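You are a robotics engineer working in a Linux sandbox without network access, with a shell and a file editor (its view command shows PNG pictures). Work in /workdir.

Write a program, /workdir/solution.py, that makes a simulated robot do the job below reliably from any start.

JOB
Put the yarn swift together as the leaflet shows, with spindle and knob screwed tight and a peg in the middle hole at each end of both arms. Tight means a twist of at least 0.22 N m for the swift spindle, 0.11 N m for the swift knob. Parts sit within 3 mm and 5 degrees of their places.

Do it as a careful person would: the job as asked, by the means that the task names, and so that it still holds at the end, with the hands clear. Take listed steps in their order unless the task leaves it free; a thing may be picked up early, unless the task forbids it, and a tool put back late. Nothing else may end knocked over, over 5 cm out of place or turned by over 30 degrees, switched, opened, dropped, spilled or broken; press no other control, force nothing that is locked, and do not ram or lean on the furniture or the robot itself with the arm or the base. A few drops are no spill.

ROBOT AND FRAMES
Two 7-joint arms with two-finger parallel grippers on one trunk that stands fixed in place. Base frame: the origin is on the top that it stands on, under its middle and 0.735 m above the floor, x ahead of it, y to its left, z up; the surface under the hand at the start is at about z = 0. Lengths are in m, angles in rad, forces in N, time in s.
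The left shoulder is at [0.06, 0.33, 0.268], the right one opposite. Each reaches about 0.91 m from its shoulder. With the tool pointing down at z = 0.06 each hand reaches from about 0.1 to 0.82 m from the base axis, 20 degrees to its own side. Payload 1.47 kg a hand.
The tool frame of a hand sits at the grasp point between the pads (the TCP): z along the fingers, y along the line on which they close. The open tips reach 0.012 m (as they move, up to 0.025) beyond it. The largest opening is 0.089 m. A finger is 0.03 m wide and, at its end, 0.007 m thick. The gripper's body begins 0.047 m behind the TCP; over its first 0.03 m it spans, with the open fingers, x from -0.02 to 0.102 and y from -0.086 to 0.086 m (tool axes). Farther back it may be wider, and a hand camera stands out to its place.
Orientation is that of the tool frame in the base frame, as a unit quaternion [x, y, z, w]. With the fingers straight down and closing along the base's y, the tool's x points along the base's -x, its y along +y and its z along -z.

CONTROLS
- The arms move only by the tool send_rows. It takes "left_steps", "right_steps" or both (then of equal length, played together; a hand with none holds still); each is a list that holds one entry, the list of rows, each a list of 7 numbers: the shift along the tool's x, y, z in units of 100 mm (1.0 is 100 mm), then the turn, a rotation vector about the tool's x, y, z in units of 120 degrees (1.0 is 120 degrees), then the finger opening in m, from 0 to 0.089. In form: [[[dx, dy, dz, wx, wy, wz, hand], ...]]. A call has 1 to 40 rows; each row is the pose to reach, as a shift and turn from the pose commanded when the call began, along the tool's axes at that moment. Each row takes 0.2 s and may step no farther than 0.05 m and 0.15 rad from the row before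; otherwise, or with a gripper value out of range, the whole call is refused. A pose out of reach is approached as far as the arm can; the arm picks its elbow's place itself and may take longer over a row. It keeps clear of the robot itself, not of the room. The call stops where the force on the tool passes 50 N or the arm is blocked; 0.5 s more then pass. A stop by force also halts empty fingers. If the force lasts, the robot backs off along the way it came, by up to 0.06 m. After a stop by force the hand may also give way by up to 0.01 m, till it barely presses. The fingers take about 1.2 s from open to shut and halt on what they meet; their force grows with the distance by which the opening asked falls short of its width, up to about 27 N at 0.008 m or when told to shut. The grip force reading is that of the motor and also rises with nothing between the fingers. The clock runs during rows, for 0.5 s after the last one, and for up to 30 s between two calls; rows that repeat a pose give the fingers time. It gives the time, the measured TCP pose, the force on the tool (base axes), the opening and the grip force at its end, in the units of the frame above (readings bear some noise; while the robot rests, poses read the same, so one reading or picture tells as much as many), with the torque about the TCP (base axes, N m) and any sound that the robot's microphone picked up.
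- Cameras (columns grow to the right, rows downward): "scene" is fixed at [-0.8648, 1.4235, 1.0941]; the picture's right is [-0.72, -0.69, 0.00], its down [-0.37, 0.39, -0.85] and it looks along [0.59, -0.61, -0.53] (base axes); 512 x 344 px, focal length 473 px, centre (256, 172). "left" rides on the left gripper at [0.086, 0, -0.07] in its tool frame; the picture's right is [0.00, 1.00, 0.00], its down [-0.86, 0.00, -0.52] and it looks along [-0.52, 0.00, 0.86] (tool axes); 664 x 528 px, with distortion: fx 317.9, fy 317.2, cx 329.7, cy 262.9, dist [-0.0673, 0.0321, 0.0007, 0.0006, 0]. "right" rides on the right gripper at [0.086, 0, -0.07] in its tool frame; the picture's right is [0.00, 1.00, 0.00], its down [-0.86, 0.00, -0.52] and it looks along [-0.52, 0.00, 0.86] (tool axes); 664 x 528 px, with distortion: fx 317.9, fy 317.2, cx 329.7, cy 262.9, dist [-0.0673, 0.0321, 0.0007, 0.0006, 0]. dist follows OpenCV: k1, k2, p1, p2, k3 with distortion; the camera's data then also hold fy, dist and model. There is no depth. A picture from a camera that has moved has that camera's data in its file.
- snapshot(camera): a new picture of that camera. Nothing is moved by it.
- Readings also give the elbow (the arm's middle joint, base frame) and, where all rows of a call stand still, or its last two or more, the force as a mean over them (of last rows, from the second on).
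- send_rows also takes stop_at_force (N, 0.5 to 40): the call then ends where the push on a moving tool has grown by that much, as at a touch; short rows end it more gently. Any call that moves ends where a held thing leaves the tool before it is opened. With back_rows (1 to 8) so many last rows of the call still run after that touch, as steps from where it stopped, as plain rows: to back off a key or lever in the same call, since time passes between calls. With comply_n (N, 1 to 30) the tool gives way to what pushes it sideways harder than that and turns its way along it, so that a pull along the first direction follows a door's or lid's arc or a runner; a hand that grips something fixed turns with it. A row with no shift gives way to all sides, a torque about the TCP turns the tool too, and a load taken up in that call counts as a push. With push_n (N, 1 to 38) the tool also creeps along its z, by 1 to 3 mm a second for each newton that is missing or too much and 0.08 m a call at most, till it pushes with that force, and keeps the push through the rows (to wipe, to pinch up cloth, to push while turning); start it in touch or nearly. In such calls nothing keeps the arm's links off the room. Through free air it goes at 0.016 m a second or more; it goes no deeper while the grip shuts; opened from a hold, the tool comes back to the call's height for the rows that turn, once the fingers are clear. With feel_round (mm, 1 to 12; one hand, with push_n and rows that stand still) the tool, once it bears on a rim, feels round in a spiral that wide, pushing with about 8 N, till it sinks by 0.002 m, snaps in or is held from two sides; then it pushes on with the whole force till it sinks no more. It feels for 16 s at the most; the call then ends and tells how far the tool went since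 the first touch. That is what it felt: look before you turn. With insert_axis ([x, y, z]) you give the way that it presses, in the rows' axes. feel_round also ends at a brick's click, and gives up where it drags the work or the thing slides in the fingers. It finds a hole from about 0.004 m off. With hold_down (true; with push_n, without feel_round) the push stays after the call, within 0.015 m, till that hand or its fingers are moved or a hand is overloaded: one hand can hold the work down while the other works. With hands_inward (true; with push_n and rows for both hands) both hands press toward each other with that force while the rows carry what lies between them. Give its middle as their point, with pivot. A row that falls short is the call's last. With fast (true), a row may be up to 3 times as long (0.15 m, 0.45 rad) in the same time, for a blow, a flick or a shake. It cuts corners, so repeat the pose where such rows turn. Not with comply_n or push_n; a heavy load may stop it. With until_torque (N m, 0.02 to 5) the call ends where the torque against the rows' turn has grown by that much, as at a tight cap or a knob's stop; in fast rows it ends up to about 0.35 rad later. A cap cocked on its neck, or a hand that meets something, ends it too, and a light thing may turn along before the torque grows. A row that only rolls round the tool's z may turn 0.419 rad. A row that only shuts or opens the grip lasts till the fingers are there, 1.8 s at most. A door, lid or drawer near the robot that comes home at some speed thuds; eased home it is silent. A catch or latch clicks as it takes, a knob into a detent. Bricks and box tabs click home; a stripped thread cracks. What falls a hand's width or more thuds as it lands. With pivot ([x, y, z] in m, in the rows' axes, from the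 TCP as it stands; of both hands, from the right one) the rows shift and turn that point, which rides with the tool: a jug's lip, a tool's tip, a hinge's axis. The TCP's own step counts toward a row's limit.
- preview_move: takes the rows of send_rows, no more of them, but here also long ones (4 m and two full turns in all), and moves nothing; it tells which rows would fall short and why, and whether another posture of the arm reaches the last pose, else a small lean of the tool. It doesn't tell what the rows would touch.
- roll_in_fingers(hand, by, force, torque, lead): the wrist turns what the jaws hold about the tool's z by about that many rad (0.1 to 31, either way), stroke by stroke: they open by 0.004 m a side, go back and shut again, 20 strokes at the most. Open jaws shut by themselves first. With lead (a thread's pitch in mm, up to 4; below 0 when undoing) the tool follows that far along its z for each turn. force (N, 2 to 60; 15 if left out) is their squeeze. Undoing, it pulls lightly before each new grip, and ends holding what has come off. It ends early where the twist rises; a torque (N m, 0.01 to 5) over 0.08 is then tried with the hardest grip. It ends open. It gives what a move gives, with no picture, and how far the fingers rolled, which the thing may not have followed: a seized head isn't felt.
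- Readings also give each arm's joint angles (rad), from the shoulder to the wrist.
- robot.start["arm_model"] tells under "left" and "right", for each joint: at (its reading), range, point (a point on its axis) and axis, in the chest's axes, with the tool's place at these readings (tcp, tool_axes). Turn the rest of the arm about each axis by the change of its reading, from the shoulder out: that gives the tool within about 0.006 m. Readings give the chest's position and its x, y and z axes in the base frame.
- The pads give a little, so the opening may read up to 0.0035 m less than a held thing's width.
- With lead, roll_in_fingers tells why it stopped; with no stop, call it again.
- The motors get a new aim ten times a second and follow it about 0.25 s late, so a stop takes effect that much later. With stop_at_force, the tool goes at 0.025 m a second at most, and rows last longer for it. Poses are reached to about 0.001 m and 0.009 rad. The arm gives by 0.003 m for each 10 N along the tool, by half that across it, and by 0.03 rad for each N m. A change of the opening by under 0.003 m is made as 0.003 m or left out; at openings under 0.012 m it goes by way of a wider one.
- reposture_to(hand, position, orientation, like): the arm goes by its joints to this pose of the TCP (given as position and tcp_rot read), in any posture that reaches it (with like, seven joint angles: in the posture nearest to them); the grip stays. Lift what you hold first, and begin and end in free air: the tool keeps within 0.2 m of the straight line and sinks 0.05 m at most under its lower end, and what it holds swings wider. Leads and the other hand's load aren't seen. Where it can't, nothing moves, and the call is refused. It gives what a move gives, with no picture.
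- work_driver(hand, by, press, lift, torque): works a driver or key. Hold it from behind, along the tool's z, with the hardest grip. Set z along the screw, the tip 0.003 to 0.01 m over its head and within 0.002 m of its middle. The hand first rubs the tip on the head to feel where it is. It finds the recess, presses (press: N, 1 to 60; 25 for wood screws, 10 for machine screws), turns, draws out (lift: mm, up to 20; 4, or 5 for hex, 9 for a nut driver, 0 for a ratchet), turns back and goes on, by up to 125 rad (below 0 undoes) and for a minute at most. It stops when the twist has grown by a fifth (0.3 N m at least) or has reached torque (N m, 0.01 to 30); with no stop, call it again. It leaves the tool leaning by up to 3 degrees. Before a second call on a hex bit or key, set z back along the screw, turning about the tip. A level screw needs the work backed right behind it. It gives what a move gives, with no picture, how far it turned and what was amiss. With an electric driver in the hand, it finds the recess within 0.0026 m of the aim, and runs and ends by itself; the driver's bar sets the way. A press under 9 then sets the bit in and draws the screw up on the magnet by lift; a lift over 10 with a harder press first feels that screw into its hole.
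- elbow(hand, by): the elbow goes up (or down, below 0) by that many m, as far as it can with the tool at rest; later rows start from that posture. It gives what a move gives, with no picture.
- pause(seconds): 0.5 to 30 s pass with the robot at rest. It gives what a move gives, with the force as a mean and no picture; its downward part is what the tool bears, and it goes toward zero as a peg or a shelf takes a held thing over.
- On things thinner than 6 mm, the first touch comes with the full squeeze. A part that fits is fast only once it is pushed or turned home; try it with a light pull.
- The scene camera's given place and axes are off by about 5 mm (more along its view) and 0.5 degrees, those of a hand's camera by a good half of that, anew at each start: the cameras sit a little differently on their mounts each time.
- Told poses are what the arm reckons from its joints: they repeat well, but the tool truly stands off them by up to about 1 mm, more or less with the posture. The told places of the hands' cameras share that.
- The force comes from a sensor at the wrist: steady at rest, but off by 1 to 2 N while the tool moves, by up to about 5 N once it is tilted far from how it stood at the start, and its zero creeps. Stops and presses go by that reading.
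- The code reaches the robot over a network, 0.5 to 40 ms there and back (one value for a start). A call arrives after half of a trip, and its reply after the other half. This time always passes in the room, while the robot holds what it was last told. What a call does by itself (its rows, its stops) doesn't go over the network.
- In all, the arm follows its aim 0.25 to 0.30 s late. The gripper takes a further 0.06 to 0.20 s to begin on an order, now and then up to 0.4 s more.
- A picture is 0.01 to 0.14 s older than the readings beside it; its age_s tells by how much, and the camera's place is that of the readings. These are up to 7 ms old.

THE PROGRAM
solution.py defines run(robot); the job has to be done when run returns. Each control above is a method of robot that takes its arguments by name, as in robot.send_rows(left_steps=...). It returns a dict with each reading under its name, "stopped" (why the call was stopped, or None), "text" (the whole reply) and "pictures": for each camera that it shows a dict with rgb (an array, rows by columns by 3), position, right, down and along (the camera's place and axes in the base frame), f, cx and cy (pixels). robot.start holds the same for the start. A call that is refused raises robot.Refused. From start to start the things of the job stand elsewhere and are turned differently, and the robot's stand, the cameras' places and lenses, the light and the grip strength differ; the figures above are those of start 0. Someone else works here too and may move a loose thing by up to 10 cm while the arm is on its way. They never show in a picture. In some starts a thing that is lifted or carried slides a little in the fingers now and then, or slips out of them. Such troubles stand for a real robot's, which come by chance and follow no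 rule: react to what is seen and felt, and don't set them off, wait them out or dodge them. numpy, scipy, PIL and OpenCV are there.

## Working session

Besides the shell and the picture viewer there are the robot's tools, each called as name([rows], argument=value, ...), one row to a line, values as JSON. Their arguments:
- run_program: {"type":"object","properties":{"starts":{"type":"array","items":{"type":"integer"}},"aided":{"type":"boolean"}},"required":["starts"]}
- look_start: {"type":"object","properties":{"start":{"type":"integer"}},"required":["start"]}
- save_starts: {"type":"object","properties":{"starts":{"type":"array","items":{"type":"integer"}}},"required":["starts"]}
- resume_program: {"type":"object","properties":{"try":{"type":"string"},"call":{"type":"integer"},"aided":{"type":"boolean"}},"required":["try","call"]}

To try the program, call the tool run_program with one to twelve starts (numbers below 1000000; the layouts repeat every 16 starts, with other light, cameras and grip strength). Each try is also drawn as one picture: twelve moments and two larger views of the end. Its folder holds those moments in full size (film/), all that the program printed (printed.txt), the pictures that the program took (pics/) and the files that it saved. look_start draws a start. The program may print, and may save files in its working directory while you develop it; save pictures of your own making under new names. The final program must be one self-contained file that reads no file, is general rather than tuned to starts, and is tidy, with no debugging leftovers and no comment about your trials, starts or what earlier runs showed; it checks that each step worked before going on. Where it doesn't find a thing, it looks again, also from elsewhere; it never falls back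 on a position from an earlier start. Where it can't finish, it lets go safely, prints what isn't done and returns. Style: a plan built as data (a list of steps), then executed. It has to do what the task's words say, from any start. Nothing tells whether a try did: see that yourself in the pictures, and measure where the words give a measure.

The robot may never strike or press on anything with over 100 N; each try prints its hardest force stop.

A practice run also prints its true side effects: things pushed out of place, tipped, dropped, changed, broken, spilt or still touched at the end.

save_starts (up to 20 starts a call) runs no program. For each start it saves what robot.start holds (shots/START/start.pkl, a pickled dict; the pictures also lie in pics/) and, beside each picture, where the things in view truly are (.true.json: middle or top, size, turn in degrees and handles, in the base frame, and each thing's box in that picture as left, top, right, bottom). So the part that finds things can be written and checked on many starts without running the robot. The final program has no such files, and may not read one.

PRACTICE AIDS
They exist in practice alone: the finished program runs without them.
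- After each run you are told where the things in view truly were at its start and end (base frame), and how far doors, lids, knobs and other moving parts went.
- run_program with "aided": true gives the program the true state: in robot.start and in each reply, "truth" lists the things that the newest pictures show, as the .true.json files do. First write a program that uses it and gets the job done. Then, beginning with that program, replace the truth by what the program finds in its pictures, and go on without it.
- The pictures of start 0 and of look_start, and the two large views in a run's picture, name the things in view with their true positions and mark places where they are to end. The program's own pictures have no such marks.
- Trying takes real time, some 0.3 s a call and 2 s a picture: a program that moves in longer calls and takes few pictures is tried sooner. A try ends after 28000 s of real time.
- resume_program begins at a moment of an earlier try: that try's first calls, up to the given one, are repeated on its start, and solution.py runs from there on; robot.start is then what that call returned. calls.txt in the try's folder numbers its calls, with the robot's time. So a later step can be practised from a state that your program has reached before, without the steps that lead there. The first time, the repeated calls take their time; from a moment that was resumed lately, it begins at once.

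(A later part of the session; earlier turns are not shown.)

```bash
cd /workdir && wc -l src/*.py && cat src/a_geom.py src/d_hand.py
```

```text
  223 src/a_geom.py
  267 src/b_see.py
  189 src/c_find.py
  259 src/d_hand.py
  359 src/e_work.py
  407 src/f_job.py
 1704 total
"""Put the yarn swift together.

The hand cameras find the parts and measure them by fitting their known outlines to the pictures.
Grasps and paths are checked against a height map of what was seen, and every fit is made by feel.
PLAN, at the end of the file, lists the steps; run() carries them out.  Units: m, rad, N, N m.
"""
import contextlib
import functools
import itertools
import math
from dataclasses import dataclass, replace

import cv2
import numpy as np
from scipy.spatial.transform import Rotation

PI = math.pi
inv = np.linalg.inv
norm = np.linalg.norm


class Setback(Exception):
    """Something did not go as meant; the message tells what was seen or felt."""


# ---------------------------------------------------------------- poses (4 x 4 matrices)

def pose(place=(0, 0, 0), turn=(0, 0, 0)):
    result = np.eye(4)
    result[:3, :3] = cv2.Rodrigues(np.array(turn, float))[0]
    result[:3, 3] = place
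    return result


def shift(x=0.0, y=0.0, z=0.0):
    return pose((x, y, z))


def about(x=0.0, y=0.0, z=0.0):
    return pose(turn=(x, y, z))


def apply(frame, points):
    """Points given in a frame, or in each of a stack of frames, as seen from outside."""
    return np.asarray(points) @ np.swapaxes(frame[..., :3, :3], -1, -2) + frame[..., None, :3, 3]


def placed(frame, place):
    return shift(*(place - frame[:3, 3])) @ frame


def turn_of(frame):
    return Rotation.from_matrix(frame[:3, :3]).as_rotvec()


def apart(a, b):
    """Distance and angle between two poses."""
    return norm(a[:3, 3] - b[:3, 3]), norm(turn_of(inv(a) @ b))


def close(a, b):
    distance, angle = apart(a, b)
    return distance < 0.012 and angle < 0.12


def wrap(angle, period=2 * PI):
    return (angle + period / 2) % period - period / 2


def heading(vector):
    return math.atan2(vector[1], vector[0])


def lean(axis):
    """The shortest turn that takes the vertical to this axis."""
    pivot = np.array([-axis[1], axis[0], 0.0])
    size = norm(pivot)
    return pivot / size * math.atan2(size, axis[2]) if size > 1e-9 else np.array([PI * (axis[2] < 0), 0, 0])


def tilt(frame):
    return norm(lean(frame[:3, 2]))


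def levelled(frame, share=1.0):
    """The frame with that share of its tilt taken out."""
    return placed(pose(turn=-share * lean(frame[:3, 2])) @ frame, frame[:3, 3])


DOWN = about(y=PI)


def tool(yaw, pitch=0.0):
    """The tool pointing down; a negative pitch leans the wrist toward the camera's side."""
    return about(z=yaw) @ about(y=pitch) @ DOWN


def between(start, end, share):
    return shift(*share * (end - start)[:3, 3]) @ start @ about(*share * turn_of(inv(start) @ end))


def line(start, end, step, turn_step=0.13):
    """Poses along the straight way from one pose to another."""
    distance, angle = apart(start, end)
    count = max(1, math.ceil(distance / step), math.ceil(angle / turn_step))
    return [between(start, end, k / count) for k in range(1, count + 1)]


# ---------------------------------------------------------------- the parts

# A paint is two colour directions; going into a thing, the colour grows along one of them.
PAINTS = {
    'red': ((1.0, -1.2, 0.0), (1.0, -1.2, 0.0)),
    'pale': ((0.4, 0.9, -0.6), (0.4, 0.9, -0.6)),
    'white': ((0.0, 0.1, 0.9), (-0.8, 0.0, 0.8)),
    'steel': ((0.0, 0.2, 0.6), (-0.8, 0.0, 0.6)),
    'green': ((-0.9, 0.4, 0.0), (-0.9, 0.4, 0.0)),
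    'bore': ((-0.4, -0.4, -0.2), (-0.4, -0.4, -0.2)),
    'crease': ((0.4, 0.3, 0.1), (-0.4, -0.3, -0.1)),
}


def box(xs, ys, zs):
    return np.array(list(itertools.product(xs, ys, zs)), float)


def surface(sides, spacing):
    """Points all over the faces of a box."""
    points = box(*(np.linspace(*side, math.ceil(abs(side[1] - side[0]) / spacing) + 1) for side in sides))
    return points[((points == points.min(0)) | (points == points.max(0))).any(1)]


def circle(radius, z, x=0.0, count=36):
    angles = np.arange(count) * 2 * PI / count
    return np.column_stack([x + radius * np.cos(angles), radius * np.sin(angles), np.full(count, z)])


def lathe(*profile):
    return np.vstack([circle(radius, z) for radius, z in profile])


@dataclass(frozen=True, eq=False)
class Shape:
    """A part, upright as in the finished swift, with its origin in the middle of the face it sits on."""
    solids: tuple           # convex pieces: (corners, paint)
    bores: tuple = ()       # holes seen from above: (x, z, radius), the middle one first
    width: float = 0.0      # between the fingers
    height: float = 0.0     # of the piece that is gripped
    length: float = 0.0     # of a bar, along x; 0 for a round part
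    notch_up: bool = False

    @property
    def corners(self):
        return np.vstack([corners for corners, _ in self.solids])

    def skin(self):
        """Points all over the part."""
        pieces = []
        for corners, _ in self.solids:
            points = surface(np.column_stack([corners.min(0), corners.max(0)]), 0.012)
            if not self.length:
                points[:, :2] /= (norm(points[:, :2], axis=1, keepdims=True) / corners[:, 0].max()).clip(1)
            pieces.append(points)
        return np.vstack(pieces)


def bar(length, width, height, paint, notch_up, bore, peg_holes=()):
    sides, gap = (-width / 2, width / 2), width / 2 + 0.0004
    whole, notched = ((0, height / 2), (height / 2, height))[::1 if notch_up else -1]
    solids = [box((end * gap, end * length / 2), sides, notched) for end in (-1, 1)]
    solids.append(box((-length / 2, length / 2), sides, whole))
    bores = [(0.0, height / 2 if notch_up else height, bore)]
    bores += [(end * x, height, 0.00515) for end in (-1, 1) for x in peg_holes]
    return Shape(tuple((solid, paint) for solid in solids), tuple(bores), width, height, length, notch_up)


PEG_HOLES = (0.109, 0.145, 0.181)
LOWER_FOOT = bar(0.24, 0.032, 0.022, 'red', True, 0.0035)
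UPPER_FOOT = bar(0.24, 0.032, 0.022, 'red', False, 0.0043)
LOWER_ARM = bar(0.4, 0.028, 0.018, 'pale', True, 0.0043, PEG_HOLES)
UPPER_ARM = bar(0.4, 0.028, 0.018, 'pale', False, 0.0043, PEG_HOLES)
ARMS = (LOWER_ARM, UPPER_ARM)
RING = Shape(((lathe((0.0144, 0), (0.015, 0.0006), (0.015, 0.0074), (0.0144, 0.008)), 'white'),),
             ((0.0, 0.007, 0.0043),), 0.03, 0.008)
KNOB = Shape(((lathe((0.0135, 0), (0.0161, 0.0005), (0.0161, 0.02), (0.007, 0.0232), (0, 0.024)), 'red'),),
             (), 0.032, 0.024)
SPINDLE = Shape(((lathe((0.0157, 0), (0.017, 0.0013), (0.017, 0.0231), (0.0157, 0.0244)), 'red'),
                 (lathe((0.0022, -0.0165), (0.0032, -0.0155), (0.0032, 0)), 'steel'),
                 (lathe((0.0034, 0.0244), (0.0034, 0.068), (0.0024, 0.069)), 'steel')), (), 0.034, 0.0244)
PEG = Shape(((lathe((0.008, 0), (0.008, 0.079)), 'red'),
             (lathe((0.0094, 0), (0.0094, 0.009), (0.008, 0.013)), 'red'),
             (lathe((0.008, 0.0737), (0.0099, 0.079), (0.0099, 0.0833), (0.0089, 0.085)), 'red'),
             (lathe((0.0034, -0.016), (0.0049, -0.0145), (0.0049, 0)), 'red')), (), 0.016, 0.085)
BOARD_TOP, RACK_TOP, LEAFLET_TOP = 0.009, 0.027, 0.275
BOARD = Shape(((box((-0.46, 0.46), (-0.15, 0.15), (0, BOARD_TOP)), 'green'),), (), 0.3, BOARD_TOP, 0.92)
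RACK = Shape(((box((-0.09, 0.09), (-0.016, 0.016), (0, 0.018)), 'pale'),), (), 0.032, 0.018, 0.18)
BLOCK = Shape(((box((-0.018, 0.018), (-0.018, 0.018), (0, 0.018)), 'pale'),), ((0.0, 0.018, 0.0045),),
              0.036, 0.018, 0.036)


@dataclass(eq=False)
class Part:
    name: str
    shape: Shape
    pose: np.ndarray = None     # None while it is not known
    base: 'Part' = None         # what it is mounted on; None while it is loose
    astray: bool = False        # whether pose is only where it was lost

    @property
    def middle(self):
        return apply(self.pose, [(0, 0, self.shape.height / 2)])[0]

    def at(self, frame):
        return replace(self, pose=frame)

    def skin(self):
        return apply(self.pose, self.shape.skin)

    def gap(self, points, axes=3):
        """How far the nearest of the points lies from the box round the part; with 2 axes, as seen from above."""
        local, corners = apply(inv(self.pose), points), self.shape.corners
        return norm((local - local.clip(corners.min(0), corners.max(0)))[:, :axes], axis=1).min()
# ---------------------------------------------------------------- room to move

GRIPPER_BOXES = [((-0.02, 0.102), (-0.05, 0.05), (-0.077, -0.047)), ((-0.04, 0.11), (-0.06, 0.06), (-0.12, -0.077)),
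                 ((-0.06, -0.04), (-0.025, 0.025), (-0.125, -0.077)), ((-0.05, 0.05), (-0.06, 0.06), (-0.3, -0.12))]
FULL_OPENING = 0.089


@functools.lru_cache
def gripper_points(opening):
    return np.vstack([surface(sides, 0.008) for sides in finger_boxes(opening)]
                     + [surface(sides, 0.017) for sides in GRIPPER_BOXES])


def off_base(points):
    """The level way to points from the axis of the nearer arm's base."""
    return (points - np.where(points[..., 1:2] > 0, SHOULDERS['left'], SHOULDERS['right']))[..., :2]


def drawn_back(frame, distance):
    """A tool pose moved out to that distance from the nearer arm's base; a leaning tool goes out backward."""
    offset = off_base(frame[:3, 3])
    way = 0.2 * offset / norm(offset) - frame[:2, 2] * (frame[:2, 2] @ offset < 0)
    return shift(*way / norm(way) * max(distance - norm(offset), 0)) @ frame


class Terrain:
    """The heights of all that stands on the table, each thing widened by a margin."""
    ORIGIN, SIZE = np.array([-0.4, -1.1]), np.array([700, 1100])

    def __init__(self, scene, margin, *without, extra=()):
        self.scene = scene
        solids = [apply(part.pose, corners) for part in scene.known(*without) for corners, _ in part.shape.solids]
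        heights = np.zeros(self.SIZE[::-1], np.float32)
        for solid in sorted([*solids, *STANDS, *extra], key=lambda solid: solid[:, 2].max()):
            fill(heights, solid, self.ORIGIN, solid[:, 2].max())
        self.heights = cv2.dilate(heights, disc(2 * margin))

    def clearance(self, points):
        """The least height of the points over what is under them."""
        if self.scene.board is None:
            return points[..., 2].min(-1) - LEAFLET_TOP
        cells = ((points[..., :2] - self.ORIGIN) / CELL).round().astype(int).clip(0, self.SIZE - 1)
        floor = np.maximum(self.scene.ground(points), self.scene.leaflet(points))
        return (points[..., 2] - np.maximum(floor, self.heights[cells[..., 1], cells[..., 0]])).min(-1)


# ---------------------------------------------------------------- a hand

TWIST_RANGE = (-2 * PI + 0.25, -0.25)   # of the tool's yaw against the arm's azimuth
ELBOW_UP = [-1.4, -0.25, 0.0, 2.0, 0.0, 1.4, 0.0]   # the joints of a parked arm
GIVE = np.array([0.00015, 0.00015, 0.0003])     # how the arm yields along the tool's axes, per N
RADII = np.array([0, 0.6, 1.1, 1.6, 1.0, 0.4, 1.4, 2.0, 2.6, 2.0, 1.3, 0.6]) / 1000    # of the circles that seek a hole
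PRELOAD = 0.0015    # how far the hand aims below a rim while it circles
SEATED = 0.0018     # a part that stops less than this above its rest is in


class Hand:
    """One arm with its gripper and camera.  aim is the commanded pose, tcp the measured one."""

    def __init__(self, robot, side):
        self.robot, self.side, self.shoulder = robot, side, SHOULDERS[side]
        self.outward = 1 if side == 'left' else -1
        self.mount = np.zeros(6)
        self.load = self.grip = self.source = None  # the part held, its pose in the tool's frame, and where it lay
        self.read(robot.start)
        self.aim, self.opening = self.tcp, FULL_OPENING

    def read(self, reply):
        def reading(name):
            return np.array(reply[f'{self.side}_{name}'])
        self.tcp = pose(reading('position'), Rotation.from_quat(reading('tcp_rot')).as_rotvec())
        self.force, self.torque, self.width = reading('wrist_force'), reading('ft_torque'), float(reading('width'))
        joints = reading('joint angles')
        self.twist, self.skewed = self.outward * joints[6] - PI, abs(joints[2]) > 0.8

    def look(self):
        reply = self.robot.snapshot(camera=self.side)
        return View(reply['pictures'][self.side], self.mount, self.tcp, self.width)

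    # Poses round the shoulder: radius, azimuth, height, twist, and the tool's lean about two level axes.

    def polar(self, frame, twist=-PI):
        offset = frame[:3, 3] - self.shoulder
        azimuth = heading(offset)
        turned = about(z=-azimuth) @ frame @ DOWN
        leaning = lean(turned[:3, 2])
        yaw = heading((pose(turn=-leaning) @ turned)[:3, 0])
        return np.array([norm(offset[:2]), azimuth, frame[2, 3], twist + wrap(yaw - twist), *leaning[:2]])

    def unpolar(self, radius, azimuth, height, twist, lean_x=0.0, lean_y=0.0):
        return (shift(*self.shoulder[:2], height) @ about(z=azimuth) @ shift(radius)
                @ about(lean_x, lean_y) @ tool(twist))

    def arc(self, start, end):
        change = end - start
        length = norm([change[0], change[1] * max(start[0], end[0]), change[2]])
        turn = (norm(change[4:]) + abs(change[1] + change[3])
                + abs(change[1]) * max(norm(start[4:]), norm(end[4:])))
        count = math.ceil(max(length / 0.04, turn / 0.13) - 1e-6)
        return [self.unpolar(*(start + change * k / count)) for k in range(1, count + 1)]

    def strain(self, frame):
        """A guess at how awkward a pose is for the arm; infinite where it is plainly out of reach."""
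        points = apply(frame, [(0, -0.03, -0.09), (0, 0.03, -0.09), (0, 0, -0.3)])     # the palm's sides, the wrist
        room = (norm(off_base(points), axis=1) - (0.128, 0.128, 0.178)).min()
        stretch, twist = norm(points[2] - self.shoulder), self.polar(frame)[3]
        if room < 0 or stretch > 0.725 or not TWIST_RANGE[0] < twist < TWIST_RANGE[1]:
            return math.inf
        return max(0.07 - room, 0) * 10 + max(stretch - 0.6, 0) * 8 + 0.02 * (twist + PI) ** 2

    def body(self, sag=0.0):
        """Points of the gripper and its load, which may sag that far to either side, in the tool's frame."""
        if self.load is None:
            return gripper_points(self.opening)
        return np.vstack([gripper_points(round(self.width, 3))]
                         + [self.load.at(about(y=angle) @ self.grip).skin() for angle in {-sag, sag}])

    def solids(self):
        return [apply(self.tcp, box(*sides)) for sides in GRIPPER_BOXES + finger_boxes(self.width)]

    def ways(self, start, end, terrain, keep_out):
        """Ways between two polar poses, as (height, stops), that do their turning that far from the arms' bases."""
        body = self.body(sag=0.1)
        first, last = (self.polar(drawn_back(self.unpolar(*each), keep_out), each[3]) for each in (start, end))
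        swept = np.eye(6)[3] * (last[1] - first[1])
        for detour in ([], [np.r_[first[:3], last[3:]] + swept], [np.r_[last[:3], first[3:]] - swept],
                       [np.r_[0.36, (first[1:] + last[1:]) / 2]]):
            if all(TWIST_RANGE[0] < each[3] < TWIST_RANGE[1] for each in detour):
                stops = np.array([start, first, *detour, last, end]) * (1, 1, 0, 1, 1, 1)
                needs = [0.018 - terrain.clearance(apply(np.array([self.unpolar(*a)] + self.arc(a, b)), body)).min()
                         for a, b in zip(stops, stops[1:])]
                stops[:, 2] = np.max([needs[:1] + needs, needs + needs[-1:],
                                      [start[2]] * 2 + [min(start[2], end[2])] * len(detour) + [end[2]] * 2], axis=0)
                yield max(needs) + 0.02 * len(detour), [start, *stops, end]

    def route(self, goal, terrain):
        """Poses to the goal, if there is a way: straight up, across as low as the terrain allows, and straight down."""
        start, end = self.polar(self.aim, self.twist), self.polar(goal)
        far = norm((self.aim - goal)[:2, 3]) > 0.05 or norm(end[3:] - start[3:]) > 0.5
        for keep_out in (0.27 * far, 0):
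            ways = itertools.islice(self.ways(start, end, terrain, keep_out), None if far else 1)
            height, stops = min(ways, key=lambda way: way[0])
            if height < 0.4:
                return [each for a, b in zip(stops, stops[1:]) for each in self.arc(a, b)] + [goal]
        return []

    def rows(self, poses):
        rows, last = [], np.zeros(3)
        for step in inv(self.aim) @ np.array(poses):
            turn = turn_of(step)
            last = min((turn * (1 + laps * 2 * PI / max(norm(turn), 1e-9)) for laps in (0, -1, 1, -2)),
                       key=lambda each: norm(each - last))
            rows.append([*map(float, step[:3, 3] / 0.1), *map(float, last / (2 * PI / 3)), float(self.opening)])
        return {self.side + '_steps': [rows]}

    def reaches(self, poses):
        poses = poses[::-math.ceil(len(poses) / 36)][::-1]
        try:
            return self.robot.preview_move(**self.rows(poses))['text'].startswith('every row is in reach')
        except self.robot.Refused:
            return False

    def send(self, poses, **options):
        """One call through the poses.  Returns whether it was stopped."""
        reply = self.robot.send_rows(**self.rows(poses), **options)
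        self.read(reply)
        (distance, angle), (miss, turn_miss) = apart(self.aim, poses[-1]), apart(poses[-1], self.tcp)
        lost = reply['stopped'] or miss > 0.005 or turn_miss > 0.05
        trust = 1.0 if lost else min(1.0, 10 * distance + angle)
        self.aim = between(poses[-1], self.tcp, trust)
        if self.load is not None:
            self.load.pose = self.tcp @ self.grip
            if self.width < self.load.shape.width - 0.007:
                part, self.load = self.load, None
                part.astray = True
                raise Setback(f'the {part.name} slipped out of the {self.side} hand')
        return bool(reply['stopped'])

    def play(self, poses):
        """Go through the poses in free air and come to rest."""
        poses = poses + poses[-1:] * 2
        for k in range(0, len(poses), 22):
            chunk = poses[k:k + 22]
            if self.send(chunk) or apart(self.tcp, chunk[-1])[0] > 0.012 or apart(self.tcp, chunk[-1])[1] > 0.1:
                raise Setback(f'the {self.side} hand was held up on its way')

    def straighten(self):
        """Bring the elbow of the parked arm back up."""
        place, turn = self.aim[:3, 3].tolist(), Rotation.from_matrix(self.aim[:3, :3]).as_quat().tolist()
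        with contextlib.suppress(self.robot.Refused):
            self.read(self.robot.reposture_to(hand=self.side, position=place, orientation=turn, like=ELBOW_UP))
        self.aim = self.tcp

    def glide(self, goal, step=0.03):
        self.play(line(self.aim, goal, step))

    def rise(self, by, step=0.02):
        """Go straight up.  From close by a base, the arm takes shut fingers away only outward and in one stride."""
        distance = norm(off_base(self.aim[:3, 3]))
        if (out := min(0.125 - distance, 0.04)) > 0.007:
            self.play([shift(z=math.sqrt(0.048 ** 2 - out ** 2)) @ drawn_back(self.aim, distance + out)])
        self.glide(shift(z=by) @ self.aim, step)

    def lower(self, height, force, step):
        """Go straight down to that height, or till the force grows by that much.  Returns whether it touched."""
        goal = shift(z=height - self.aim[2, 3]) @ self.aim
        poses = line(self.aim, goal, step)
        for k in range(0, len(poses), 40):
            if self.send(poses[k:k + 40], stop_at_force=force):
                self.aim = shift(z=self.tcp[2, 3] - height) @ goal
                return True
        return False

    def descend(self, goal, what):
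        """Go over the goal and straight down to it, round something; a touch at the very end is no matter."""
        self.glide(shift(z=self.aim[2, 3] - goal[2, 3]) @ goal)
        if self.lower(goal[2, 3], 5, 0.004):
            if self.tcp[2, 3] > goal[2, 3] + 0.003:
                raise Setback(f'the fingers met something on their way down to {what}')
            self.rise(0.002)

    def circle(self, centre, first, last):
        """Go once round a pose, on a level spiral from the first radius to the last."""
        shares = np.linspace(0, 1, 7 + round(2500 * (first + last)))
        places = (first + shares * (last - first)) * np.exp(2j * PI * shares)
        self.send([shift(place.real, place.imag) @ centre for place in (*places, places[-1])])

    def sink(self, floor, free_force):
        """Go down till the load rests; where it catches, circle with a light push.  Returns whether it reached the floor."""
        caught = math.inf
        while self.lower(floor - 0.003, 3, 0.001) and self.tcp[2, 3] > floor + SEATED:
            if self.tcp[2, 3] < caught - 0.0012:
                caught, centre, laps = self.tcp[2, 3], shift(z=-PRELOAD) @ self.aim, zip(RADII, RADII[1:])
            for first, last in laps:
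                self.circle(centre, first, last)
                if self.force[2] - free_force[2] < 1.2:
                    break
            else:
                self.ease(free_force)
                return False
            self.ease(free_force)
        self.ease(free_force)
        return True

    def roll(self, angle, step, **options):
        """Turn about the tool's axis, clockwise from above.  Returns whether it was stopped."""
        count = min(math.ceil(abs(angle) / step), 40)
        return self.send([self.aim @ about(z=angle * k / count) for k in range(1, count + 1)], **options)

    def set_opening(self, opening):
        if opening != self.opening:
            self.opening = opening
            self.send([self.aim])

    def ease(self, free_force):
        """Give way till the force reads as it did in free air."""
        axes = self.tcp[:3, :3]
        self.send([shift(*axes @ (GIVE * ((self.force - free_force) @ axes))) @ self.aim] * 2)
        self.aim = self.tcp
```

```bash
cd /workdir && cat src/e_work.py
```

```text
# ---------------------------------------------------------------- handling parts

YAWS = np.arange(24) * PI / 12
TIP = finger_reach(0.0)
HOVER = 0.05    # how far above a grasp the hand stops to look
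PITCHES = (0, -0.25, 0.25, -0.42, 0.42, -0.55, 0.55, 0.75, 0.95)
# The height at which a standing part is gripped, and how far the finger tips go beyond that.
GRIP_POINTS = {RING: (0.004, 0.003), KNOB: (0.008, 0.003), SPINDLE: (0.008, 0.003), PEG: (0.08, 0.029)}
# How much wider than a part the fingers open, how near to an arm's base that lets them go, and the drawback.
OPENINGS = ((0.018, 0.085, 0.0), (0.009, 0.085, 0.6), (FULL_OPENING, 0.074, 1.2))
NUDGES = [shift(0.002 * x, 0.002 * y) for x, y in ((0, 0), (1, 1), (1, -1), (-1, 1), (-1, -1))]
SLIDES = [pose((x, 0, z), (0, turn, 0)) for x, z, turn in box((-0.007, 0, 0.007), (0, 0.007, 0.014), (-0.15, 0, 0.15))]


@dataclass
class Option:
    """A tool pose that would serve for something."""
    cost: float
    hand: Hand
    tcp: np.ndarray
    above: float = HOVER        # the height from which the hand comes down to it
    opening: float = None       # of the fingers, if it is to change
    part: Part = None           # that is to be gripped
    direct: bool = False        # whether the part can go from this grip straight to its place

    @property
    def hover(self):
        return shift(z=self.above) @ self.tcp

    def like(self, other):
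        return self.hand is other.hand and self.opening == other.opening and close(self.tcp, other.tcp)


def grips(part):
    """Ways to take a part as it lies: the tool's pose, how much higher it may stand, its drawback, if it is direct."""
    shape, frame, axis = part.shape, part.pose, part.pose[:3, 2]
    if shape.length:
        along = pose(part.middle, (0, 0, heading(frame[:3, 0]))) @ about(y=-math.asin(frame[2, 0]))
        for end, (offset, drawback) in itertools.product((0, PI), ((0.038, 0), (0.055, 0.5), (0.0, 0.2))):
            yield (along @ about(z=end) @ shift(offset, 0, TIP + 0.003 - shape.height / 2) @ tool(0), 0.009, drawback,
                   offset > 0 and tilt(frame) < 0.25)
    elif axis[2] > 0.6:
        (height, beyond), leaning = GRIP_POINTS[shape], tilt(frame) > 0.09
        centre = apply(frame, [(0, 0, height)])[0]
        yaws = heading(axis) + YAWS[::12] if leaning else heading(off_base(centre)) + YAWS
        for yaw, pitch in itertools.product(yaws, PITCHES):
            for offset in (0,) if shape is PEG else (0.011,) if pitch > 0.6 else (0, -0.004, -0.006, -0.008, 0.008):
                square = not leaning and (abs(pitch) < 0.3 if shape is RING else pitch == offset == 0)
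                yield (pose(centre) @ tool(yaw, pitch) @ shift(offset, 0, beyond - TIP), 0.0075 if pitch < -0.5 else 0.0035,
                       abs(pitch) + 20 * abs(offset), shape is PEG or square)
    else:
        centre = apply(frame, [(0, 0, 0.05 if shape is PEG else shape.height / 2)])[0]
        for end, pitch in itertools.product((PI, 0), PITCHES):
            slope = math.asin(axis[2]) - pitch      # of the tool, once the part is upright
            yield (pose(centre) @ tool(heading(axis) + end, pitch) @ shift(z=-0.014), 0.012, 3 * abs(slope - 0.35),
                   end == PI and 0.2 < slope < 0.6 and shape is not KNOB)


def pinched(part):
    """A part's pose in the tool's frame, once the closing pads have centred and squared it."""
    axis = part.pose[:3, 1 if part.shape.length else 2]
    wanted = axis * ((0, 1, 0) if part.shape.length else (1, 0, 1))
    return pose(part.middle * (1, 0, 1), np.cross(axis, wanted / norm(wanted))) @ shift(*-part.middle) @ part.pose


def turns(shape):
    """The turns about its axis that leave a part looking the same."""
    return [about(z=yaw) for yaw in ((0, PI) if shape.length else YAWS)]


def in_the_way(part, bar):
    """Whether a loose part lies under a bar's place, or so near it that the fingers would find no room."""
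    return bar.gap(part.skin(), 2) < 0.008 or bar.gap([part.middle], 2) < part.shape.width / 2 + 0.03


class Bench:
    """The two hands at the table: seeing, taking and setting down."""

    def __init__(self, robot, parts):
        self.scene = Scene(parts)
        self.parts = self.scene.parts
        self.left, self.right = self.hands = [Hand(robot, side) for side in SHOULDERS]

    def other(self, hand):
        return self.left if hand is self.right else self.right

    def mounted(self):
        return [part for part in self.scene.known() if part.base]

    # Getting about

    def route(self, hand, goal):
        for margin in (0.014, 0.001):
            terrain = Terrain(self.scene, margin, *filter(None, [hand.load]), extra=self.other(hand).solids())
            if poses := hand.route(goal, terrain):
                return poses
        raise Setback(f'the {hand.side} hand has no clear way')

    def park(self, hand):
        """Move a hand out to its side, unless it is holding something."""
        rest = hand.unpolar(0.42, 1.4 * hand.outward, 0.33, -PI)
        if hand.opening > 0 and apart(hand.tcp, rest)[0] > 0.03:
            hand.play(self.route(hand, rest))
            if hand.skewed:
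                hand.straighten()

    def travel(self, hand, goal):
        self.park(self.other(hand))
        hand.play(self.route(hand, goal))

    def first_in_reach(self, options, what, failed=()):
        """The cheapest of the options that the arm can reach, leaving out those like one that has failed."""
        options = [each for each in options if each.cost < math.inf and not any(map(each.like, failed))]
        for option in sorted(options, key=lambda each: each.cost)[:150]:
            hand = option.hand
            self.park(self.other(hand))
            if option.opening == FULL_OPENING != hand.opening:      # a preview goes by the fingers as they stand
                if not close(hand.aim, option.hover):
                    self.park(hand)
                hand.set_opening(FULL_OPENING)
            with contextlib.suppress(Setback):
                if hand.reaches(self.route(hand, option.hover) + [option.tcp]):
                    return option
        raise Setback(f'no hand has a free way {what}')

    # Seeing

    def survey(self, radius=0.37):
        """Pictures of the whole table, by hand."""
        views = {}
        for hand in self.hands:
            for azimuth in (1.15, 0.4, -0.35, -1.1):
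                self.travel(hand, hand.unpolar(radius, azimuth * hand.outward, 0.33, -PI) @ about(y=0.1))
                views.setdefault(hand, []).append(hand.look())
        return views

    def calibrate(self, hand, foot, views):
        """Find how the camera sits on the hand, by looking at the foot from all round."""
        azimuth = heading(foot.middle - hand.shoulder)
        for twist, height in ((-2.6, 0.2), (-0.8, 0.1), (-2.2, 0.075), (-3.8, 0.075), (-5.3, 0.1)):
            self.travel(hand, shift(*foot.middle[:2], height) @ tool(azimuth + twist))
            views = views + [hand.look()]
        hand.mount[:] = 0
        found = fit([foot.at(squared(foot))], views, FLAT, reach=14, mount=hand.mount)
        if min(found.share(view=len(views) - k) for k in range(1, 6)) < 0.3 or found.quality < 0.7:
            hand.mount[:] = 0
            raise Setback(f'the {hand.side} camera does not see the {foot.name} in the same place from all sides')

    def locate(self, part, hand):
        """Measure a loose part from where the hand stands; if it is not where it was, look farther and farther."""
        views = [hand.look()]
        found = measure(part, views, self.scene.known(part), reach=14)
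        if found.quality < 0.7:
            nearby = self.scene.search(part, views, around=part.middle, radius=0.15)
            found = nearby if nearby and nearby.quality > found.quality else found
        if found.quality > 0.55:
            part.pose = found.pose
        else:
            self.seek(part)

    def overlook(self, place):
        """Two pictures of a place, from well above it."""
        hand = min(self.hands, key=lambda hand: abs(norm((place - hand.shoulder)[:2]) - 0.33))
        radius, azimuth = hand.polar(pose(place))[:2]
        views = []
        for turn in (-0.2, 0.2):
            self.travel(hand, hand.unpolar(np.clip(radius + 0.03, 0.27, 0.55), azimuth + turn, 0.26, -PI + 2 * turn))
            views.append(hand.look())
        return views

    def seek(self, part):
        """Find a part that is missing: first from above its last place, then all over the table."""
        found, part.astray = None, False
        if part.pose is not None:
            last, part.pose = part.middle, None
            found = self.scene.search(part, self.overlook(last), around=last)
        for radius in (0.3, 0.45):
            found = found or self.scene.search(part, sum(self.survey(radius).values(), []))
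        if found is None:
            raise Setback(f'the {part.name} is nowhere to be seen')
        part.pose = found.pose

    def sight_swift(self, views, moves=(np.eye(4),)):
        """Measure where the swift stands and how its arms are swung.  Moves are guesses at how it was shifted."""
        parts = [part for part in self.mounted() if part.shape is not PEG]
        pegs = [(part, inv(part.base.pose) @ part.pose) for part in self.mounted() if part.shape is PEG]

        def attempt(move, swing=0.0, reach=14):
            guess = [part.at(move @ part.pose @ about(z=swing * (part.shape in ARMS))) for part in parts]
            return fit(guess, views, LEVEL, swing=0.1, reach=reach, others=self.scene.known(*parts))

        found = max(map(attempt, moves), key=Fit.share)
        if found.share() < 0.82:    # a wide search may take one long edge of a bar for another
            found = max([found] + [attempt(nudge, reach=4) for nudge in NUDGES], key=Fit.share)
        if found.share() < 0.6 and any(part.shape in ARMS for part in parts):
            found = max([found] + [attempt(moves[0], swing) for swing in np.arange(-0.75, 0.8, 0.1)], key=Fit.share)
        if found.share() < 0.45:
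            raise Setback('the swift is not seen where it stood')
        for part, fitted in zip(parts, found.parts):
            part.pose = fitted.pose
        for peg, offset in pegs:
            peg.pose = peg.base.pose @ offset

    def find_swift(self):
        """Look for the swift from above, also some way from where it stood."""
        foot = self.parts['lower foot']
        views = self.overlook(foot.middle)
        try:
            self.sight_swift(views)
        except Setback:
            loose = Scene([part for part in self.scene.known() if not part.base], self.scene.board)
            moves = [frame @ about(z=yaw) @ inv(foot.pose) for yaw in np.arange(4) * PI / 2
                     for frame in loose.candidates(foot, UPRIGHT, views, foot.middle, 0.15)]
            self.sight_swift(views, [np.eye(4)] + [move for move in moves if move[0, 0] > 0.7])

    def sight_load(self, hand, view):
        """Measure how the load sits in the fingers; it is taken to have slid only where that fits clearly better."""
        load, pads = hand.load, hand.tcp @ shift(z=0.015)
        sway = 0.12 * (load.shape is PEG)       # held by its head, a peg can lean toward either finger

        def attempt(slide, slack):
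            guess = load.at(pads @ slide @ inv(pads) @ load.pose)
            return fit([guess], [view], slack + sway * np.eye(6)[3], pads, reach=11, others=self.scene.known(load))

        found = attempt(np.eye(4), IN_FINGERS)
        slides = [slide @ about(x) for slide in SLIDES for x in {-sway, 0, sway}] if found.quality < 0.75 else [np.eye(4)]
        slid = max((attempt(slide, SLIDING) for slide in slides), key=lambda each: each.quality)
        found = slid if slid.quality > found.quality + 0.15 else found
        if found.share() < 0.3:
            raise Setback(f'the {load.name} is not seen in the fingers as it was taken')
        load.pose, hand.grip = found.pose, inv(hand.tcp) @ found.pose

    def in_place(self, part, views):
        """Whether a mounted part is seen where it belongs."""
        found = fit([part], views, IN_PLACE, reach=8, others=self.scene.known(part))
        return found.share() > 0.4 and apart(found.pose, part.pose)[0] < 0.003 and tilt(found.pose) < 0.07

    # Taking and setting down

    def grasp_options(self, part, seat, hands):
        terrain, options = Terrain(self.scene, 0.003, part), []
        seats = np.array([(part.pose if seat is None else seat) @ turn for turn in turns(part.shape)])
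        for tcp, spare, drawback, direct in grips(part):
            for gap, keep_out, cramped in OPENINGS:
                opening = min(round(part.shape.width + gap + 0.004 * (part.shape is PEG), 3), FULL_OPENING)
                points = np.vstack([gripper_points(each) for each in np.linspace(opening, part.shape.width, 3)])
                tips = apply(tcp, box((-0.015, 0.015), (-opening / 2, opening / 2), (finger_reach(opening),)))
                rise = max(0.0008 - terrain.clearance(apply(tcp, points)), 0)
                if rise <= spare and norm(off_base(tips), axis=1).min() > keep_out:
                    break
            else:
                continue
            tcp = shift(z=rise) @ tcp
            for hand in hands:
                cost = hand.strain(tcp)
                if cost < math.inf:
                    onward = min(hand.strain(each) for each in seats @ inv(part.pose) @ tcp) if direct else math.inf
                    distance, angle = apart(hand.aim, shift(z=HOVER) @ tcp)
                    shallow = 100 * rise + 1500 * max(rise - 0.4 * part.shape.height, 0)
                    cost += drawback + cramped + shallow + min(onward, 4) + min(10 * distance + angle, 0.5)
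                    options.append(Option(cost, hand, tcp, opening=opening, part=part, direct=onward < 4))
        return options

    def pick(self, part, hands, seat=None, alike=()):
        """Pick the part up, in a grip from which it can go to its seat if there is one.

        If one of the alike parts is easier to take, the two change names.
        """
        if part.pose is None or part.astray:
            self.seek(part)
        what, failed = f'to the {part.name}', []
        for _ in range(6):
            options = [option for each in (part, *alike) for option in self.grasp_options(each, seat, hands)]
            planned = self.first_in_reach(options, what, failed)
            part.pose, planned.part.pose, hand = planned.part.pose, part.pose, planned.hand
            self.travel(hand, planned.hover)
            hand.set_opening(planned.opening)
            self.locate(part, hand)
            options = [each for each in self.grasp_options(part, seat, [hand]) if close(each.hover, hand.aim)]
            try:
                grasp = self.first_in_reach(options, what)
            except Setback:
                failed.append(planned)
                continue
            hand.set_opening(grasp.opening)
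            self.close_on(hand, part, grasp.tcp)
            hand.rise(0.02, step=0.005)
            return grasp
        raise Setback(f'no grasp on the {part.name} holds good at a close look')

    def close_on(self, hand, part, tcp):
        """Come down round the part, see that it is still there, and grip it."""
        hand.descend(tcp, f'the {part.name}')
        found = fit([part], [hand.look()], BETWEEN_FINGERS, shift(*part.middle), reach=8, others=self.scene.known(part))
        if found.share() < 0.3 or apart(found.pose, part.pose)[0] > 0.005:
            raise Setback(f'the {part.name} is not between the fingers')
        opening = hand.opening
        hand.set_opening(0.0)
        if not -0.004 < hand.width - part.shape.width < 0.005:
            width = hand.width
            hand.set_opening(opening)
            raise Setback(f'the fingers closed to {width * 1000:.0f} mm, which is not the width of the {part.name}')
        hand.load, hand.grip = part, pinched(part.at(inv(hand.tcp) @ found.pose))
        hand.source = hand.tcp @ hand.grip

    def release(self, hand):
        hand.load = None
        hand.set_opening(round(hand.width + 0.014, 3))

    def laying_options(self, hand):
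        """Ways to lay the load, level or tilted as it was taken, on a spot of the board that the swift will not need."""
        part, terrain = hand.load, Terrain(self.scene, 0.018, hand.load)
        body = np.vstack([hand.body(), gripper_points(round(hand.width + 0.014, 3))])
        site = [Part('arm', LOWER_ARM, self.parts['lower foot'].pose @ about(z=yaw)) for yaw in (0, PI / 2)]
        taken = part.at(hand.source)
        level = part.at(squared(taken, dip=0))
        yaws = YAWS[::3] - heading(taken.pose[:3, 0]) * bool(part.shape.length)
        spots = apply(self.scene.board.pose, box(np.arange(-0.4, 0.41, 0.04), np.arange(-0.11, 0.12, 0.037), (0,)))
        for drawback, lying in enumerate([level] if close(level.pose, taken.pose) else [level, taken]):
            centred = shift(*-lying.middle[:2], BOARD_TOP - apply(lying.pose, part.shape.corners)[:, 2].min()) @ lying.pose
            for spot, yaw in itertools.product(spots, yaws):
                laid = part.at(pose(spot, (0, 0, yaw)) @ centred)
                tcp = laid.pose @ inv(hand.grip)
                strain = hand.strain(tcp)
                if strain < math.inf and terrain.clearance(apply(tcp, body)) > -0.003:
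                    distance, angle = apart(hand.aim, tcp)
                    awkward = (20 * max(0.28 - norm(off_base(spot)), 0) + 5 * any(in_the_way(laid, arm) for arm in site)
                               + 3 * (self.scene.off_board(laid.skin()).max() > 0))
                    yield Option(2 * drawback + strain + awkward + 3 * distance + 0.2 * angle, hand, tcp, 0.03)

    def set_down(self, hand):
        """Put the load out of the hand: a standing peg back into its hole, anything else on a free spot."""
        part = hand.load
        if part.shape is PEG and tilt(hand.source) < 0.6:
            self.travel(hand, shift(z=HOVER) @ hand.source @ inv(hand.grip))
            with contextlib.suppress(Setback):
                self.sight_load(hand, hand.look())
            goal = hand.source @ inv(hand.grip)
            hand.glide(shift(z=0.02) @ goal, 0.01)
            hand.sink(goal[2, 3], hand.force)
        else:
            spot = self.first_in_reach(self.laying_options(hand), f'to set the {part.name} down')
            goal = spot.tcp
            self.travel(hand, spot.hover)
            hand.lower(goal[2, 3] - 0.008, 3, 0.002)
        self.release(hand)
        part.pose = squared(part.at(goal @ hand.grip))
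        hand.rise(HOVER)
        self.locate(part, hand)

    def fetch(self, part, seat, hands):
        """Get the part into a hand that can seat it; set it down and take it anew if the first grip will not do."""
        alike = [each for each in self.scene.known(part) if each.shape is part.shape and not each.base]
        for _ in range(3):
            grasp = self.pick(part, hands, seat, alike)
            if grasp.direct:
                return grasp.hand
            self.set_down(grasp.hand)
        raise Setback(f'the {part.name} cannot be gripped so that it reaches its place')
```

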